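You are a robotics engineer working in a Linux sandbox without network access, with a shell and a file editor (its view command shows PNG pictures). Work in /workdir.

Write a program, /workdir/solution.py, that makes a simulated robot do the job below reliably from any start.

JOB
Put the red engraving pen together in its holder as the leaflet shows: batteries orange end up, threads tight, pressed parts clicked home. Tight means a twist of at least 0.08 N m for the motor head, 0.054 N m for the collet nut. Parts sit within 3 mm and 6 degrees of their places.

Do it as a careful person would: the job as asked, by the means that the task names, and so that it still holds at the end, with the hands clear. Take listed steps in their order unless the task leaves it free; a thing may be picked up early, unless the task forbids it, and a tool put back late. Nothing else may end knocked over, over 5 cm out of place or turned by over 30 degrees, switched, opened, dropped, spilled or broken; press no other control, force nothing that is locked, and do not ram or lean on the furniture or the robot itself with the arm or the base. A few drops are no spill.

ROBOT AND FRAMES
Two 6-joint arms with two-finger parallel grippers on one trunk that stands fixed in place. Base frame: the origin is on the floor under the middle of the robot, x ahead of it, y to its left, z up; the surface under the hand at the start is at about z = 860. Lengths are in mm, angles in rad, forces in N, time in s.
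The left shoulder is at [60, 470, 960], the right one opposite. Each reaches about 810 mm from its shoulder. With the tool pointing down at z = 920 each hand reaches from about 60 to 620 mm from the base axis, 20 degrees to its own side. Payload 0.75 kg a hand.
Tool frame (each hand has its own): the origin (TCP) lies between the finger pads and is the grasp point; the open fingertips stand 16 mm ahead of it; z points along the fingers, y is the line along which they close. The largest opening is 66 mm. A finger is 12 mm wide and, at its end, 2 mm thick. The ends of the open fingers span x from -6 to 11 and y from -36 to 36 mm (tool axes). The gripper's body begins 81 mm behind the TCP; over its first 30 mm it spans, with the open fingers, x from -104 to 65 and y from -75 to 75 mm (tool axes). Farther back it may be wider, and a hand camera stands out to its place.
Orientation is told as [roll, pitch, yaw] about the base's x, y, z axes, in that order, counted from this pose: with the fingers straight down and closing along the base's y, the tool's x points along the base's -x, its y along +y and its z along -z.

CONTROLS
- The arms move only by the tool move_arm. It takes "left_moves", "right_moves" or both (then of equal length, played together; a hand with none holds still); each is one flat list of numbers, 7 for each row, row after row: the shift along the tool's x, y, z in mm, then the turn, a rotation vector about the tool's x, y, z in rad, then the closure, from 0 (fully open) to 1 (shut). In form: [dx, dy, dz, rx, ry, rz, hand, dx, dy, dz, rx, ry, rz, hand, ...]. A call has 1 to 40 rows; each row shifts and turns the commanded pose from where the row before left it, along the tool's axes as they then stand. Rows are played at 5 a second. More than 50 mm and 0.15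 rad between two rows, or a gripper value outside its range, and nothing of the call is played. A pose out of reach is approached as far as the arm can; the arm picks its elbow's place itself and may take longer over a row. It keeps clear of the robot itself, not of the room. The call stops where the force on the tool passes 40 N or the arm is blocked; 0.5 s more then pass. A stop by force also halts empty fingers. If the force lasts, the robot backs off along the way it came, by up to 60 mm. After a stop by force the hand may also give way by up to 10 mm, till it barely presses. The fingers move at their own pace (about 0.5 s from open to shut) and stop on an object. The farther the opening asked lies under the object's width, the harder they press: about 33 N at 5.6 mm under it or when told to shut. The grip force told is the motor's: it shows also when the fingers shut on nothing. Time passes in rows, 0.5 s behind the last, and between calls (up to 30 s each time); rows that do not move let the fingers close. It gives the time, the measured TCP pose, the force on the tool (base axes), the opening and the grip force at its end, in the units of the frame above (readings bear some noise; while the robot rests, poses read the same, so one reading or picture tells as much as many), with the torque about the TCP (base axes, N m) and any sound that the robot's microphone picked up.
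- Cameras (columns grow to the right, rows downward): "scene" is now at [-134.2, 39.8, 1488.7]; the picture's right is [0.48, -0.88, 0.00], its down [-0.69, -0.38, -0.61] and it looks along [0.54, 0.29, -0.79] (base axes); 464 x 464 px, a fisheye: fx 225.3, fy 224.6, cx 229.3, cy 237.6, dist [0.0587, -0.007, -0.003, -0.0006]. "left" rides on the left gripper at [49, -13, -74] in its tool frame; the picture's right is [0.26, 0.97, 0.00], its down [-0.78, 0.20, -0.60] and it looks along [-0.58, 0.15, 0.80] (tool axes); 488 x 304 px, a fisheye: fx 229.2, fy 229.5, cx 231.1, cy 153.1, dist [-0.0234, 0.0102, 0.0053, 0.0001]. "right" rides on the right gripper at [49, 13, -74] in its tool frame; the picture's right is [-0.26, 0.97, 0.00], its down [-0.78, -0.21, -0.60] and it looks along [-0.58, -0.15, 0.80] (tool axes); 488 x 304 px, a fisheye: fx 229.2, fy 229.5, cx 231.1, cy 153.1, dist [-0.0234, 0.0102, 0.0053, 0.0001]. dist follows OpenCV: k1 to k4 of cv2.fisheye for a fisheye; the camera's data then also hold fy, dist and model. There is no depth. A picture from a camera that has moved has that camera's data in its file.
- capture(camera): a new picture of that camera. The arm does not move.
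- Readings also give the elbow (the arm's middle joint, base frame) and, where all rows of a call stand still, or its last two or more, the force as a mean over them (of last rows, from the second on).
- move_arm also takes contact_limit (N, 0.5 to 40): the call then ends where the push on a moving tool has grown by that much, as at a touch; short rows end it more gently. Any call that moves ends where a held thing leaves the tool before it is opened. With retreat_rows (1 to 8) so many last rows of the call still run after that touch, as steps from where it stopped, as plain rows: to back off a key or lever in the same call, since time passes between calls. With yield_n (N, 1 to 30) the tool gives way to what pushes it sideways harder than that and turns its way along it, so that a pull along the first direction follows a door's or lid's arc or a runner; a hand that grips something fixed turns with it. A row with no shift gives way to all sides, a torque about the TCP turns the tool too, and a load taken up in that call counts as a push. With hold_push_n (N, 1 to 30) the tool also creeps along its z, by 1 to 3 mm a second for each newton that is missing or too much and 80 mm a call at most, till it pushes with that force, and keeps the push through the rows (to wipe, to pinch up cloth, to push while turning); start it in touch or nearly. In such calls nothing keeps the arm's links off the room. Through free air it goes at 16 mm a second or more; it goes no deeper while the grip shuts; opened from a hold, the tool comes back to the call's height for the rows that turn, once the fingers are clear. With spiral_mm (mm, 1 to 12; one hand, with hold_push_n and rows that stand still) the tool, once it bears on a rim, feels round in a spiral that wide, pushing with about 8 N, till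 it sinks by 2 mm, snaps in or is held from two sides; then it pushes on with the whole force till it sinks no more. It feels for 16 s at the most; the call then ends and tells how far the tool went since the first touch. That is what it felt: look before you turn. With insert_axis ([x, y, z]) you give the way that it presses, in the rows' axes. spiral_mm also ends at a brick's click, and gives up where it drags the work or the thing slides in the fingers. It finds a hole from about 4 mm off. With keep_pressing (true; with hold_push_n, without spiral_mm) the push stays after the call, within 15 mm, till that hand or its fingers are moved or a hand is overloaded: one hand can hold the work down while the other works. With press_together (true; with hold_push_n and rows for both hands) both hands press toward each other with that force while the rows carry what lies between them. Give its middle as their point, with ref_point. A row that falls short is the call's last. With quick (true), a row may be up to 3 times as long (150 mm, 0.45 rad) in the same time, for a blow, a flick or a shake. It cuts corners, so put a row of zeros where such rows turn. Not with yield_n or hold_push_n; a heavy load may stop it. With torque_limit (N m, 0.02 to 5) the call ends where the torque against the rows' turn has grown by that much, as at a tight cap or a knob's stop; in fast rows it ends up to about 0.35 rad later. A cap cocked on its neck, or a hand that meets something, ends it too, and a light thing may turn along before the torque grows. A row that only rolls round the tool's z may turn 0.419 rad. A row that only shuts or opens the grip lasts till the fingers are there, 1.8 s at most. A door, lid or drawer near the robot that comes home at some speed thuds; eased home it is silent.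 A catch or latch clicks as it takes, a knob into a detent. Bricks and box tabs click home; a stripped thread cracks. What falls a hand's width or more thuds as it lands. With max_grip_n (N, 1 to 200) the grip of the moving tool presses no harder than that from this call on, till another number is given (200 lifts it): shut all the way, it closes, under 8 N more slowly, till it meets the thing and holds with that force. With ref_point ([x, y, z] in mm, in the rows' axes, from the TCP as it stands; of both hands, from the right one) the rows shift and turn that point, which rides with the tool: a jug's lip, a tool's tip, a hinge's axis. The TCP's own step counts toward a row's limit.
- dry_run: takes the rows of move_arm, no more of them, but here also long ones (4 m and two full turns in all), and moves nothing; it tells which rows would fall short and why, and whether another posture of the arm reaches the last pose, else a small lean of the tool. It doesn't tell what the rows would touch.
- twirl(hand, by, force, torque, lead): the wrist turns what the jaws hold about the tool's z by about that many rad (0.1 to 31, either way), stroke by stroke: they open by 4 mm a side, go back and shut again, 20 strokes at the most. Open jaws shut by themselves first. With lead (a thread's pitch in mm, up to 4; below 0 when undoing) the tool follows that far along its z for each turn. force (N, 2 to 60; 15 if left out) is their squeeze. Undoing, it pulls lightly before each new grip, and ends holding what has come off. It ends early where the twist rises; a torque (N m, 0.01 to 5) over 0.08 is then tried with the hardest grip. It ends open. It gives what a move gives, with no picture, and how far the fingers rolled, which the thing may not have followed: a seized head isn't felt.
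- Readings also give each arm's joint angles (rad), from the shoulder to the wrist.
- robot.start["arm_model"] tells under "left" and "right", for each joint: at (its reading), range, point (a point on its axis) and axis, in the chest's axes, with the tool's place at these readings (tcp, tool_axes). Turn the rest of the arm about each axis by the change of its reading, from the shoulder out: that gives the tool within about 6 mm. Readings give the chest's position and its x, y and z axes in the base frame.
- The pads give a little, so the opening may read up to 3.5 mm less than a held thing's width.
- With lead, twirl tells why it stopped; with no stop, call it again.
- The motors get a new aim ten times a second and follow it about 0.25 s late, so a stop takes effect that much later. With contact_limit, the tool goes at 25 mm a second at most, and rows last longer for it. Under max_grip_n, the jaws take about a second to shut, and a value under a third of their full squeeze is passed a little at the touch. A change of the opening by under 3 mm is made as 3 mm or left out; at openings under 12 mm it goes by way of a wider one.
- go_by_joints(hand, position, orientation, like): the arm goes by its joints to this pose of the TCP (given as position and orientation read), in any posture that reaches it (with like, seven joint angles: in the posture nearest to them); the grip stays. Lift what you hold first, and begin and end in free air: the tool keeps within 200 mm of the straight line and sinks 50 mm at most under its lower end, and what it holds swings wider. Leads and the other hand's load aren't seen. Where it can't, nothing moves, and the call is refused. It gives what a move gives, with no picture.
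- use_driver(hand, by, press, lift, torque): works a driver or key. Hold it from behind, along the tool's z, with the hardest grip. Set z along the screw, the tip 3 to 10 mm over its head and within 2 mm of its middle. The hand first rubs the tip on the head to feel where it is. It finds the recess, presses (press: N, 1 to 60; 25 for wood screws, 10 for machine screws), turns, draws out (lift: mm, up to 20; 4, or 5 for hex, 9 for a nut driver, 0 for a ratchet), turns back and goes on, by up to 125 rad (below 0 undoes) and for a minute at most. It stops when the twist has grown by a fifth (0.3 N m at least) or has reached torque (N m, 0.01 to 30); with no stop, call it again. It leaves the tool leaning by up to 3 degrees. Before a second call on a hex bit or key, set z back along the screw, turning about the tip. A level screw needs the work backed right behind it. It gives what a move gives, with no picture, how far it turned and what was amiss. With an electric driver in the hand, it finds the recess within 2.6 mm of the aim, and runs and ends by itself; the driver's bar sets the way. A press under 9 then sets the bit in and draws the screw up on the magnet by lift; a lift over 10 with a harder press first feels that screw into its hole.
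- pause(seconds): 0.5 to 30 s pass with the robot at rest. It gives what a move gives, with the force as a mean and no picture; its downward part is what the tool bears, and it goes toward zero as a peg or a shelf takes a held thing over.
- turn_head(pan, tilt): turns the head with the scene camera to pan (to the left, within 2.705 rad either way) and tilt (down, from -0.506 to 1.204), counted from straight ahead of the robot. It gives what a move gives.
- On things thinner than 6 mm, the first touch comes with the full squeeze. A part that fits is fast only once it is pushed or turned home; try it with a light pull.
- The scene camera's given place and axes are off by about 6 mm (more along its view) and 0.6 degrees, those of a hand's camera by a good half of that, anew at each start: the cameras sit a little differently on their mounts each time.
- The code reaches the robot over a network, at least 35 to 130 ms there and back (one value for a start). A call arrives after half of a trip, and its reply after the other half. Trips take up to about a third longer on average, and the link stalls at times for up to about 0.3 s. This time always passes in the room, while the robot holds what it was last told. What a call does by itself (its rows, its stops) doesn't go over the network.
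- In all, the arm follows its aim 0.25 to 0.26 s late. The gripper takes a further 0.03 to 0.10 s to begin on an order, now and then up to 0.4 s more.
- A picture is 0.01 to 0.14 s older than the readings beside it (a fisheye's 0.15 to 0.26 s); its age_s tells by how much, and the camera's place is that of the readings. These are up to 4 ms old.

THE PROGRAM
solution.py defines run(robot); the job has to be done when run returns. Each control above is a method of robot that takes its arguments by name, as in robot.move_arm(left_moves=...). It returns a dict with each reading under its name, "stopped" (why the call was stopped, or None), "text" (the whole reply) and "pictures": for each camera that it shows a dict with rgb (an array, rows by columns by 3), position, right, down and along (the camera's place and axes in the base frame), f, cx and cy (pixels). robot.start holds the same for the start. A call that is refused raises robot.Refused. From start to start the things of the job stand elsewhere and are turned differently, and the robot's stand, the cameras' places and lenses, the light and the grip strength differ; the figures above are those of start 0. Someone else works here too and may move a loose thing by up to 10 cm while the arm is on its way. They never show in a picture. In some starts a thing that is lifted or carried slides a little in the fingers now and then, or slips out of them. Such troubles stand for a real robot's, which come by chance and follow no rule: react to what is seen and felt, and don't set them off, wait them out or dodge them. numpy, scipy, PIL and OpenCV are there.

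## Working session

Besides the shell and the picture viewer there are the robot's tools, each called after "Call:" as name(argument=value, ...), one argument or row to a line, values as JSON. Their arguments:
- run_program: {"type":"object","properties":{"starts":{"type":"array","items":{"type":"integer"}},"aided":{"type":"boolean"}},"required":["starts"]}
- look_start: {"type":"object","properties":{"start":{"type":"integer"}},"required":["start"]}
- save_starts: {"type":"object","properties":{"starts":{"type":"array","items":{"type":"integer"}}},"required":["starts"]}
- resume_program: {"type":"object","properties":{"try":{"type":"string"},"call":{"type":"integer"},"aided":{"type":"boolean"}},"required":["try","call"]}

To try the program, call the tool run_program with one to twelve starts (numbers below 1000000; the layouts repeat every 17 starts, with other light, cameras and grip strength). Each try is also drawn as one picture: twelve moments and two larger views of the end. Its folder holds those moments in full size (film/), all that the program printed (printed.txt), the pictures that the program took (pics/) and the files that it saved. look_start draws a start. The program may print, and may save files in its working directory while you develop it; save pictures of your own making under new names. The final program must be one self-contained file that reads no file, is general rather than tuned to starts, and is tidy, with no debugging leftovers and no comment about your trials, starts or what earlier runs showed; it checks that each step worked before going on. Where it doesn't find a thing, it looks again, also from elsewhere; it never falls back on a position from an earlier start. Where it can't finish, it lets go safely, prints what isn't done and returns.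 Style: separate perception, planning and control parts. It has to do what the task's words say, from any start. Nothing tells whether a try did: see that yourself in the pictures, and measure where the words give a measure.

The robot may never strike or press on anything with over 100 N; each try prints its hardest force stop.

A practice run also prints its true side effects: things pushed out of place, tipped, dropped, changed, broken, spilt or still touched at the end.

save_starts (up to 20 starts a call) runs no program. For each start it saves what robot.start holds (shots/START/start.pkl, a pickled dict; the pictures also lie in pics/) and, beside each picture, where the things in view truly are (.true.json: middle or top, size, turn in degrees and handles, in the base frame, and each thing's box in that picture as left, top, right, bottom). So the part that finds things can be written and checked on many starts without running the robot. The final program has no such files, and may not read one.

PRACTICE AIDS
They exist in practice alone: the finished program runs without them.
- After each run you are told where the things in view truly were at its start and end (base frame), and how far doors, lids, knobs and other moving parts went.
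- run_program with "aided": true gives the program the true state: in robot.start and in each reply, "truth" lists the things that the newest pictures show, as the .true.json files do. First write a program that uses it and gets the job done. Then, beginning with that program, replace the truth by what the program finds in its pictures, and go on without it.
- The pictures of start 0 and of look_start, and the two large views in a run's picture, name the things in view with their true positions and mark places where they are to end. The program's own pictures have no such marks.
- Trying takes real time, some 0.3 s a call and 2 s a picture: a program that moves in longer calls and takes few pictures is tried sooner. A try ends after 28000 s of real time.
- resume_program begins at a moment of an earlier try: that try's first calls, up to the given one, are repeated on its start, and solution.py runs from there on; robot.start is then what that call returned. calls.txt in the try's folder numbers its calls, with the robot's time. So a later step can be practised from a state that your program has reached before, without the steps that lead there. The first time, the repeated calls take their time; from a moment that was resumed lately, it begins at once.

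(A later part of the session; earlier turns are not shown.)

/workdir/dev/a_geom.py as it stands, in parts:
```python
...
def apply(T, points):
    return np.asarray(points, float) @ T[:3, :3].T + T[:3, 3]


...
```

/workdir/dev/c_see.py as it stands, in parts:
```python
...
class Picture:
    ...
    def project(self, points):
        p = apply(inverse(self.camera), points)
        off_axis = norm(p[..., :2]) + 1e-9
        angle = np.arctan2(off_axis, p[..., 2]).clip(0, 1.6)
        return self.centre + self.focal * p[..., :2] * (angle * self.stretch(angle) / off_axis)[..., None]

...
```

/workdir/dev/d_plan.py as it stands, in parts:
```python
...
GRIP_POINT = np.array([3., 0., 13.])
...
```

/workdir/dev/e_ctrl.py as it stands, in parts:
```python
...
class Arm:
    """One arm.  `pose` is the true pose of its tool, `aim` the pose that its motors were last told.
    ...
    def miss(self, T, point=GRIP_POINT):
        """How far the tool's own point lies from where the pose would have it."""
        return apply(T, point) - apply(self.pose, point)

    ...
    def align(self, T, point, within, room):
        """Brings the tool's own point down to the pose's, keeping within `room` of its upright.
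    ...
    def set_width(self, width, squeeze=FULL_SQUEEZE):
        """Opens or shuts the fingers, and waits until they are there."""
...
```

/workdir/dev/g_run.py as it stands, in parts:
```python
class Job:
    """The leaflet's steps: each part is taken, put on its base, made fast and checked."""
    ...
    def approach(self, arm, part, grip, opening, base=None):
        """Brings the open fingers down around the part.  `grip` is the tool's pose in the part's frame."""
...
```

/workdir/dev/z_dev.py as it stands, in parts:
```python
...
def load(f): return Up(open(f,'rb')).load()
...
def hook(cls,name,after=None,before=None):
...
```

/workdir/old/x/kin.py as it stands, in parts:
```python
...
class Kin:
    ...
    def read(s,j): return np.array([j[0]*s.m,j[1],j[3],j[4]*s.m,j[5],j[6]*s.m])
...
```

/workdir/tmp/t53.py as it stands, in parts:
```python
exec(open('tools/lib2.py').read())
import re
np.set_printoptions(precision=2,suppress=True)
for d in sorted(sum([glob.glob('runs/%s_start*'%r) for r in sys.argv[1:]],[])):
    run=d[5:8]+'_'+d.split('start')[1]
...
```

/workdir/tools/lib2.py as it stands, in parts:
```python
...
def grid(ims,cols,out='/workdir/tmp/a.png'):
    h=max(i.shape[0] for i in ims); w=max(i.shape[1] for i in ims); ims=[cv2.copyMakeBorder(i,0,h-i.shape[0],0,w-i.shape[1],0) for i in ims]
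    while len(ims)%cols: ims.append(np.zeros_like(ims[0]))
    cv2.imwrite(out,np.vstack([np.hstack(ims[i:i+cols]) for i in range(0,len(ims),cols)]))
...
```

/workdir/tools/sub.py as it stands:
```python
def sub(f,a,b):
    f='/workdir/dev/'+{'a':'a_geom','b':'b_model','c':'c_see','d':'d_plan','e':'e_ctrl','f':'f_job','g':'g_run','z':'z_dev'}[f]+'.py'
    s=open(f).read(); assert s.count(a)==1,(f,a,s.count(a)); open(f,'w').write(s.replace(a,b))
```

```bash
cd /workdir; for d in runs/073_*; do echo $d $(grep "EXP METHOD" $d/printed.txt); grep "^EXP [0-9]" $d/printed.txt | tail -1; grep -A3 "Error\|TROUBLE" $d/printed.txt | tail -3 | cut -c1-200; done
```

```text
runs/073_start130 EXP METHOD slow
EXP 0 w 1.0 up 1.1 F -8.5 [-0.6 -1.1 -1.6]>-0.5/5/29 [-0.2  0.7 -0.8]>-0.6/5/29 [1.7 0.1 0.9]>-0.1/5/29 [ 1.1 -0.6  1.4]>0.3/5/29 [-0.3  0.3  0.9]>-0.2/4/28
runs/073_start131 EXP METHOD slow
EXP 44 w 1.0 up 6.0 F -4.9 [-0.6 -0.5  0.9]>-0.4/6/33 [-1.  -0.   0.1]>-0.3/5/33 [-1.   0.8  0.4]>-0.5/5/33 [-0.8 -0.5 -1.5]>-0.7/4/33 [-0.6 -0.9  0.4]>-0.2/5/33
runs/073_start132 EXP METHOD plain
EXP 15 w 1.2 up 0.1 F -8.2 [-1.5 -1.4 -1.9]>-0.1/30 [-0.3 -1.1 -5.2]>0.2/28 [ 0.  -1.4 -3.1]>0.1/29 [-0.2 -0.2 -3.1]>-0.3/29 [ 0.1 -1.7 -1.7]>-0.3/28
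runs/073_start133 EXP METHOD plain
EXP 0 w 1.0 up -0.4 F -8.6 [ 0.   0.  -1.2]>-0.1/32 [-1.4 -0.   0.8]>-1.4/33 [ 0.6 -0.3 -1.5]>-0.6/33 [-0.3  0.7 -0.4]>-0.4/33 [ 0.7 -0.2  1.3]>-0.0/33
runs/073_start134 EXP METHOD plain
EXP 44 w 1.0 up 2.7 F -5.0 [-0.2  1.1 -0.1]>-0.3/33 [-0.3 -0.4 -1.6]>-0.5/33 [-0.4 -1.5 -2.1]>-0.3/33 [-0.   0.4 -1.9]>-0.4/33 [-2.3 -1.4 -0.6]>-0.6/33
runs/073_start135 EXP METHOD plain
EXP 6 w 0.8 up 0.9 F -7.0 [ 0.1 -0.7 -0. ]>0.1/29 [ 0.7 -0.2 -0.5]>-0.1/29 [ 1.6 -0.8 -0.1]>-0.0/29 [-0.2 -0.9 -1.7]>-0.1/29 [ 1.1 -0.1  0.3]>0.3/29
runs/073_start136 EXP METHOD slow
EXP 11 w 1.0 up 0.6 F -8.5 [-0.3  0.2  0.9]>-0.0/5/29 [-1.3  0.  -1.1]>-0.1/5/29 [-1.1 -1.4  0.9]>0.3/5/29 [ 2.8 -0.9 -0.6]>0.2/5/29 [-1.4 -2.9  0.8]>-0.7/5/29
runs/073_start137 EXP METHOD slow
EXP 44 w 1.0 up 5.1 F -4.3 [ 0.2  1.  -0.7]>0.4/14/13 [ 1.1  0.1 -1.7]>0.4/5/25 [ 0.  -1.1 -0.4]>-0.3/12/13 [ 0.5 -1.1  0.3]>-0.2/10/10 [ 0.3 -0.2 -0.7]>0.2/5/25
runs/073_start138 EXP METHOD slow
EXP 36 w 1.1 up 0.0 F -9.8 [0.3 1.4 2. ]>1.2/6/33 [0.4 1.1 0.9]>1.6/6/33 [0.8 1.4 1.7]>1.5/5/34 [0.6 1.7 2.2]>1.1/6/33 [ 1.1 -1.2 -1. ]>1.0/5/33
runs/073_start139 EXP METHOD plain
EXP 11 w 1.0 up 1.2 F -6.6 [ 1.  -0.3 -0.6]>0.1/31 [-0.1  0.5  1. ]>-0.0/31 [ 0.6 -0.5  0.1]>-0.0/32 [ 0.   0.3 -0.9]>0.0/31 [-0.3  1.4 -0.2]>-0.1/31
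```

```bash
cd /workdir; cat > tmp/t54.py <<'E'
exec(open('tools/lib2.py').read())
ims=[]
for d in sorted(glob.glob('runs/%s_start*'%sys.argv[1])):
    f=sorted(glob.glob(d+'/v*_burr.pkl'))[-1]; b,_,P=load(f); p=P[0]; board=b[0]
    u=p.project(apply(board.pose,np.array([-39.9,-91.7,30])))
    x,y=int(u[0]),int(u[1]); im=cv2.copyMakeBorder(p.rgb[:,:,::-1],40,40,40,40,0)[y+10:y+70,x+10:x+70][::-1,::-1]
    im=cv2.resize(im,None,fx=4.5,fy=4.5,interpolation=cv2.INTER_CUBIC); cv2.putText(im,d[-3:],(2,145),0,.5,(0,0,255)); ims.append(im)
grid(ims,5)
E
python tmp/t54.py 073; for s in 132 135 136 138 139; do echo $s; grep "^EXP [0-9]" runs/073_start$s/printed.txt | tail -3; done;  cat runs/073_*/printed.txt | grep "^EXP [0-9]" | awk '{print int($6+.5), int($8-.5)}' | sort -n | uniq -c | tr '\n' ';'
```

```text
132
EXP 13 w 1.2 up 3.8 F -3.1 [ 2.   0.8 -1.1]>0.6/29 [1.  0.5 0.3]>0.5/28 [ 0.1  0.1 -0.7]>0.2/29 [ 1.1  1.3 -0.8]>0.6/29 [ 0.4  0.9 -1.2]>0.4/29
EXP 14 w 1.2 up 7.0 F -4.2 [ 0.3 -0.6 -2.5]>0.0/29 [ 0.6  0.2 -0.9]>0.5/30 [0.7 0.2 0.9]>0.5/29 [ 1.6  0.7 -0.2]>0.3/29 [-0.5 -1.6  0.9]>-0.4/29
EXP 15 w 1.2 up 0.1 F -8.2 [-1.5 -1.4 -1.9]>-0.1/30 [-0.3 -1.1 -5.2]>0.2/28 [ 0.  -1.4 -3.1]>0.1/29 [-0.2 -0.2 -3.1]>-0.3/29 [ 0.1 -1.7 -1.7]>-0.3/28
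135
EXP 4 w 0.8 up 2.4 F -6.6 [-1.3 -1.3  0.5]>0.0/29 [ 0.2 -1.2 -0.2]>0.1/29 [ 1.2 -0.7 -0. ]>0.1/30 [ 0.9 -1.1 -1.2]>0.0/29 [-0.4 -1.3 -1.8]>0.2/29
EXP 5 w 0.8 up 1.7 F -6.4 [ 0.3  0.3 -0.3]>0.1/29 [-0.4  0.1 -0.7]>0.3/29 [ 0.8 -0.1 -0. ]>0.2/29 [ 0.7 -0.9 -0.8]>0.2/29 [-0.2 -0.5 -0.5]>0.2/29
EXP 6 w 0.8 up 0.9 F -7.0 [ 0.1 -0.7 -0. ]>0.1/29 [ 0.7 -0.2 -0.5]>-0.1/29 [ 1.6 -0.8 -0.1]>-0.0/29 [-0.2 -0.9 -1.7]>-0.1/29 [ 1.1 -0.1  0.3]>0.3/29
136
EXP 9 w 1.0 up 3.3 F -6.2 [ 0.  -0.8  0. ]>-0.0/5/29 [-0.3  0.7 -2. ]>-0.4/5/29 [ 0.9 -0.7 -1.3]>-0.1/5/29 [ 0.9  0.3 -1.6]>-0.0/15/15 [-0.5  0.3 -0.9]>-0.1/5/29
EXP 10 w 1.0 up 5.2 F -7.1 [-0.7 -0.6  2. ]>-0.7/5/29 [-1.7  0.8  0.8]>0.1/5/29 [0.6 0.6 0.8]>0.2/5/29 [-0.3 -0.1 -1.2]>0.3/4/29 [-1.1  0.9  1.7]>-0.4/5/29
EXP 11 w 1.0 up 0.6 F -8.5 [-0.3  0.2  0.9]>-0.0/5/29 [-1.3  0.  -1.1]>-0.1/5/29 [-1.1 -1.4  0.9]>0.3/5/29 [ 2.8 -0.9 -0.6]>0.2/5/29 [-1.4 -2.9  0.8]>-0.7/5/29
138
EXP 34 w 1.1 up 3.8 F -5.6 [ 1.  -1.  -0.1]>0.1/5/33 [ 0.6 -0.9  0.4]>0.3/6/33 [-0.8 -0.9  0.6]>-0.2/5/33 [-2.1  0.  -0.8]>-0.0/6/33 [-2.1  0.5 -0.3]>-0.5/6/33
EXP 35 w 1.4 up 5.6 F -4.5 [1.7 0.1 0.7]>-0.1/30/32 [ 0.1 -1.2 -0.3]>0.2/5/33 [-1.5 -1.8  0.6]>0.0/5/33 [-1.1  0.1 -0.5]>0.0/14/14 [-1.  -0.7 -0.2]>-0.1/13/13
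EXP 36 w 1.1 up 0.0 F -9.8 [0.3 1.4 2. ]>1.2/6/33 [0.4 1.1 0.9]>1.6/6/33 [0.8 1.4 1.7]>1.5/5/34 [0.6 1.7 2.2]>1.1/6/33 [ 1.1 -1.2 -1. ]>1.0/5/33
139
EXP 9 w 1.0 up 3.7 F -5.2 [ 0.5 -0.3  0.3]>-0.1/30 [ 1.3 -0.7  1.1]>-0.1/32 [-1.6 -0.2  1.2]>-0.3/31 [-0.4  0.1  0.5]>0.1/31 [0.  1.6 0.3]>-0.3/31
EXP 10 w 1.0 up 2.5 F -4.8 [-0.7  0.3 -0.2]>-0.1/31 [0.6 1.  0.3]>0.2/31 [ 0.3  0.2 -0.3]>0.2/31 [ 0.6 -0.9 -1.7]>0.2/31 [ 0.   2.2 -1. ]>-0.2/32
EXP 11 w 1.0 up 1.2 F -6.6 [ 1.  -0.3 -0.6]>0.1/31 [-0.1  0.5  1. ]>-0.0/31 [ 0.6 -0.5  0.1]>-0.0/32 [ 0.   0.3 -0.9]>0.0/31 [-0.3  1.4 -0.2]>-0.1/31
      1 0 -10;      1 0 -8;      1 0 -9;      2 1 -6;      2 1 -7;      2 1 -9;      1 2 -4;      5 2 -5;      4 2 -6;      1 2 -7;      8 3 -4;     21 3 -5;      5 3 -6;      1 3 -7;      1 4 -3;     12 4 -4;     46 4 -5;      9 4 -6;     22 5 -4;     35 5 -5;     10 5 -6;      3 5 -7;      8 6 -4;     14 6 -5;      1 6 -6;      2 7 -4;      3 7 -5;
```

View /workdir/tmp/a.png

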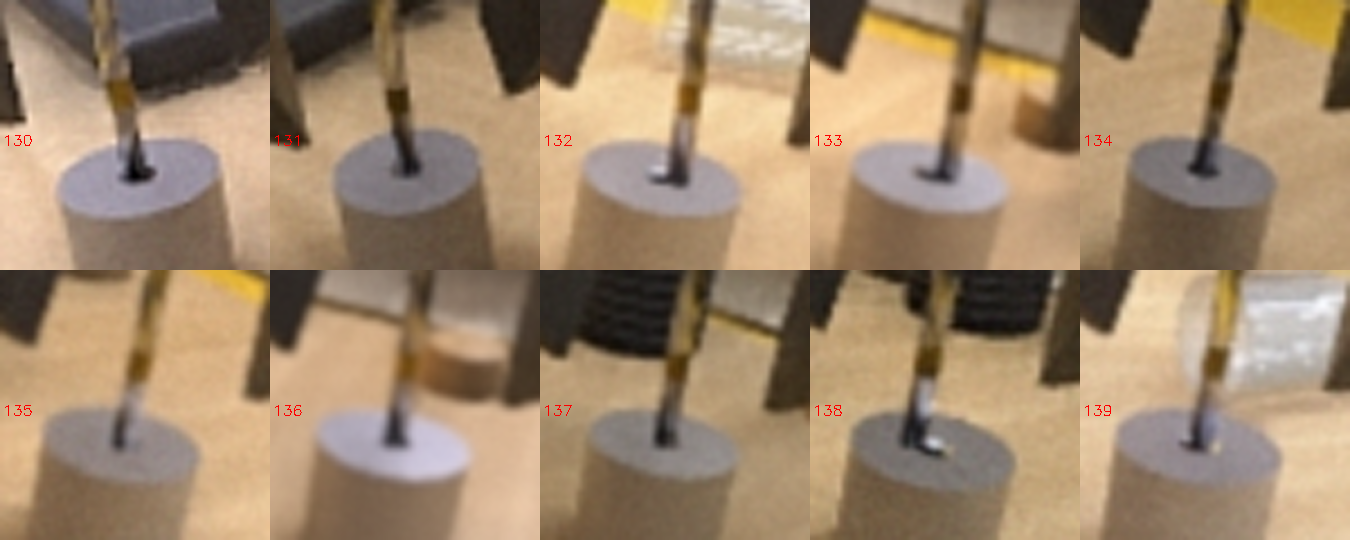

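```bash
cd /workdir; PYTHONPATH=tools python - <<'E'
from sub import sub
sub('g','''        self.approach(arm, part, grip, step.opening)
        arm.set_width(0, step.squeeze)
''','''        self.approach(arm, part, grip, step.opening)
        if part.radius < 3:
            arm.centre(part.pose @ grip)
        arm.set_width(0, step.squeeze)
''')
sub('e','''    def sink(self, T,''','''    def centre(self, T):
        """Gets the fingers true to the pose along their closing line, so that they do not wedge a thin part."""
        for _ in range(3):
            if abs(self.miss(T) @ T[:3, 1]) > .4:
                self.align(T, GRIP_POINT, .35, 5)

    def sink(self, T,''')
sub('z','''    hook(Arm,'press',''','''    hook(Arm,'centre',lambda r,s,a,T:'%.2f %s'%(a.miss(T)@T[:3,1],a.miss(T)))
    hook(Arm,'press',''')
E
grep -n "radius" dev/b_model.py | head -20; for s in 132 142 143 144 145 146 147 148 149 151 152; do echo "--- $s"; ./pt 65_$s | cut -c1-170 | grep -v "STEP\|snap\|is in place"; done
```

```text
108:            radius, widening = r0 + grow + taper * (points[:, 2] - z0), taper * sight[:, 2]
110:            b = (points[:, :2] * sight[:, :2]).sum(1) - radius * widening
111:            c = (points[:, :2] ** 2).sum(1) - radius ** 2
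118:        radius, z = norm(points[:, :2]), points[:, 2]
119:        beyond = np.array([[radius - max(r0, r1), np.maximum(z0 - z, z - z1)] for z0, r0, z1, r1 in self.bands])
223:        self.radius, _, self.length = self.skin.max(0)
227:        self.plainness = .45 if self.clear else .6 if self.radius < 2 else 1.
237:    def radius_at(self, height):
251:        share = min(1., width / 2 / self.radius)
261:        lying = [pose(UP * self.radius, rot_z(a * DEG) @ rot_y(np.pi / 2)) @ pose(-UP * self.length / 2)
263:        return ([(self.length / 2, standing)] * bool(self.length < 10 * self.radius)
264:                + [(self.radius, lying)] * bool(placed or self.length > 1.5 * self.radius))
--- 132
  s8:  TROUBLE 790 grasp no hand can take the cap where it is
  s8:  TROUBLE 807 seating the cap is held so that it cannot be put on
  s8:  TROUBLE 886 put_on the cap does not go on
--- 142
  s2: 219-230 take_stock STOCK missed ['motor head'] faint ['motor head']
--- 143
--- 144
  s3: 258-268 take_stock STOCK missed ['burr'] faint ['burr']
--- 145
  s7:  TROUBLE 750 stroke the hand strays as it turns the collet nut
--- 146
  s1: 223-235 take_stock STOCK missed ['cap'] faint ['cap']
  s3:  TROUBLE 395 approach something seems to have been moved
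  s3: 397-410 take_stock STOCK missed ['holder'] faint ['holder', 'cap'] cpu3
--- 147
  s: 104-104 glance NO VIEW (np.float64(-69.06993590284623), 20, 150)
--- 148
--- 149
--- 151
  s8:  TROUBLE 831 put_on the cap does not go on
--- 152
```

```bash
cd /workdir; sed -i 's/if part.radius < 3:/if part.radius < 2:/' dev/g_run.py; ./pr 65_145 150 | sed -n '/STEP 7/,/STEP 8/p' | tail -32; echo; ./pr 65_151 150 | sed -n '/STEP 8/,$p' | head -50; ./pr 65_151 150 | grep -n "orient\|find cap"
```

```text
652-657 sink [-1.9 -0.5 -0.9]
661-661 strokes right t45 h100 100
668-670 look collet 0.57 r:0.52/0.57[-0.1 -0. -0.9] mv0.3/0.0 rel[0. 0. 55.8] lean0.0
671-673 align [0.2 0.2 -1.3]
673-675 sink [-0. 0.3 -0.6]
675-681 stroke 12 F10 T0.11 h55.4 holder[1.1 -2.4] -3.7 miss1.4 bias[-0.1 0.6 0. ] N160 H-68 B173 H-95
681-687 stroke 12 F10 T0.10 h55.2 holder[1.1 -2.2] -3.0 miss0.5 bias[-0.4 0.6 0.1] N65 H-68 B172 H-95
687-693 stroke 12 F10 T0.10 h55.0 holder[1.2 -2.2] -1.8 miss1.3 bias[-0.4 0.6 0.2] N-31 H-68 B173 H-95
693-699 stroke 12 F10 T0.11 h54.9 holder[1.2 -2. ] -1.0 miss0.7 bias[-0.3 0.4 0.2] N-130 H-68 B173 H-95
699-705 stroke 12 F10 T0.10 h54.7 holder[1.2 -1.9] -0.3 miss0.6 bias[-0.1 0.4 0.2] N129 H-68 B173 H-95
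705-711 stroke 12 F10 T0.15 h54.5 holder[1. -1.7] 1.5 miss1.7 bias[-0. 0. 0.2] N25 H-68 B173 H-95
711-717 stroke 12 F11 T0.13 h54.3 holder[1. -1.6] -0.5 miss0.7 bias[-0. 0. 0.2] N-68 H-67 B174 H-95 TIGHT
717-723 stroke 12 F10 T0.12 h54.1 holder[1.1 -1.6] 0.4 miss0.3 bias[0. 0.1 0.2] N-162 H-68 B173 H-95
723-729 stroke 12 F9 T0.15 h53.9 holder[1.2 -1.9] 1.4 miss1.9 bias[-0.1 -0.4 0.2] N101 H-68 B173 H-95
729-735 stroke 12 F10 T0.15 h53.7 holder[1.3 -1.6] -0.9 miss0.7 bias[-0.1 -0.2 0.2] N2 H-67 B174 H-95 TIGHT
735-741 stroke 12 F10 T0.17 h53.6 holder[1.2 -1.6] 0.4 miss0.9 bias[-0.2 0. 0. ] N-89 H-69 B172 H-95
741-747 stroke 12 F11 T0.18 h53.5 holder[1.1 -1.6] 0.7 miss0.7 bias[-0.2 -0.1 0.1] N-99 H-69 B172 H-95
 TROUBLE 750 stroke the hand strays as it turns the collet nut
Trouble with the collet nut: the hand strays as it turns the collet nut.
752-752 strokes right t45 h100 100
762-764 look collet 0.55 r:0.53/0.55[-0.1 0.2 0.2] mv0.1/0.0 rel[-0. 0.1 53.5] lean0.0
765-767 align [-0.8 0.3 -1.1]
767-769 sink [-0.1 0.6 1.1]
769-775 stroke 12 F12 T0.20 h53.4 holder[0.4 -2. ] 3.8 miss1.0 bias[0.2 0.8 0.1] N-99 H-69 B172 H-95
775-781 stroke 12 F11 T0.20 h53.5 holder[0.3 -1.9] 5.1 miss1.6 bias[-0.2 1.2 0.4] N-99 H-69 B172 H-95
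781-787 stroke 12 F12 T0.20 h53.4 holder[0.2 -2.3] 6.4 miss1.2 bias[-0.2 1.4 0.6] N-99 H-69 B172 H-95
787-793 stroke 12 F12 T0.19 h53.5 holder[0.3 -2.2] 6.0 miss1.0 bias[-0.3 1.7 0.6] N-99 H-69 B172 H-95
793-799 stroke 30 F34 T0.29 h53.5 holder[0.2 -1.9] 5.8 miss1.3 bias[0.2 1.7 0.6] N-102 H-72 B169 H-98
801-804 look collet 0.45 l:0.41/0.23[0.5 -1. -0.5] r:0.50/0.51[0.3 -0.1 0.6] mv0.1/0.1 rel[-0. 0. 53.2] lean0.1
 TRUE collet nu [405.0, -62.0] y-102 t0 z[1021.0, 1036.0]; assembly [405.0, -62.0] y-98 t0 z[869.0, 911.0];
The collet nut is in place.
== STEP 8 cap call 804 t=1219 real 2223

== STEP 8 cap call 773 t=1132 real 2160
773-773 grasp right t5 h-117 part-tilt 95
779-781 look cap 0.28 r:0.28/0.28[0.5 1.5 2. ] mv1.3/0.5
782-785 align [0.3 -0.4 0.5]
785-787 sink [0.6 -0.1 0.5]
787-788 set_width width 17.8
788-790 look cap 0.30 r:0.31/0.30[-0.1 0.1 -0.3] mv2.3/0.7
791-791 seating t95 h52
804-807 look cap 0.19 l:0.43/0.21[0.2 -0.6 0.1] r:0.17/0.17[-0.4 -0.3 -1.4] mv0.8/1.1 rel[-1.1 -2.5 127.4] lean1.8
808-811 look cap 0.19 l:0.42/0.21[0.1 -0.3 0.2] r:0.20/0.17[-0.3 0.2 -0.6] mv0.2/0.3 rel[-0.6 -1.4 102.3] lean0.2
811-814 align [0.1 -0.4 0.7]
814-817 sink [0.5 -0.1 -4.8]
817-820 look cap 0.20 l:0.43/0.24[0.1 -0.1 0.1] r:0.26/0.17[-0.2 0. 1.8] mv0.4/0.5 rel[-0.5 -0.1 95.5] lean0.9
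821-824 look cap 0.20 l:0.44/0.27[0. -0.2 -0. ] r:0.21/0.13[-0.1 0.1 0.6] mv3.0/0.6 rel[0.6 -1. 98.3] lean0.8
824-825 align [-0.5 0.1 0.1]
825-828 sink [-0.2 0.3 -4.1]
828-831 look cap 0.21 l:0.43/0.25[0. 0.1 -0. ] r:0.26/0.17[-0.1 -0.2 -0.1] mv3.1/0.3 rel[0.3 0.7 95.6] lean0.3
 TROUBLE 831 put_on the cap does not go on
Trouble with the cap: the cap does not go on.
839-841 look cap 0.28 r:0.40/0.28[-0.3 0.9 -2.1] mv0.8/2.1
842-851 sink [-1.5 0.7 -2.7]
855-855 grasp right t33 h61f part-tilt 55
863-865 look cap 0.19 r:0.21/0.19[2.7 1.1 -1.9] mv3.4/2.4
866-866 align [-0.3 -0.3 -1.4]
866-868 sink [-0.1 0.6 0.4]
868-869 set_width width 17.8
869-871 look cap 0.22 r:0.26/0.22[-1. 1.2 -1.3] mv1.3/0.9
872-872 seating t56 h35
882-885 look cap 0.22 l:0.40/0.15[0.5 -0.1 0.1] r:0.29/0.28[-0.4 0.1 0.9] mv2.2/3.0 rel[3.1 -1.5 124.7] lean2.5
886-889 look cap 0.22 l:0.40/0.19[0.1 -0.1 0. ] r:0.34/0.25[-0.5 0. 0.1] mv0.9/1.6 rel[0.7 0.1 98.5] lean2.0
889-890 align [-0.5 0.6 -1.2]
890-893 sink [0.5 1.6 -0.2]
893-895 sink [-0.3 1.5 -0. ]
896-899 look cap 0.25 l:0.41/0.26[0. -0. -0.] r:0.36/0.25[0.2 0.7 -0.3] mv0.5/0.6 rel[0.3 -0.1 76.9] lean0.3
899-902 align [0.6 -0.9 -0.4]
902-905 sink [0.3 0.3 -0.1]
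905-911 sink [-0.6 -0.2 -0.4]
911-912 press 6 [-0.9 -0.1 -0.9]
 ![913 move_arm] heard: snap
912-913 press 12 [-0.7 0.3 -0.3]
917-920 look cap 0.29 l:0.41/0.29[0.3 0.3 -0. ] r:0.34/0.29[-1.3 -1.1 1.2] mv0.4/0.3 rel[-0.1 -0. 53.1] lean0.3
 TRUE clear gua [454.0, -10.0] y-106 t0 z[1020.0, 1066.0]; assembly [454.0, -10.0] y-95 t0 z[869.0, 911.0];
The cap is in place and has clicked.
END calls 927 t=1323 real 2413
 
24:81-81 find cap 0.36 edge 0.33 rel[-121.9 -166.1 10.1] t90 h63 cpu7
27:93-93 find cap 0.32 edge 0.33 rel[-122. -166. 10.2] t89 h63
30:107-107 orient 0.00 -0.16 0.22 0.02 h-117 t90
```

```bash
cd /workdir
./mk dev; awk 'length>120' dev/[a-g]_*.py | wc -l
```

```text
0
```

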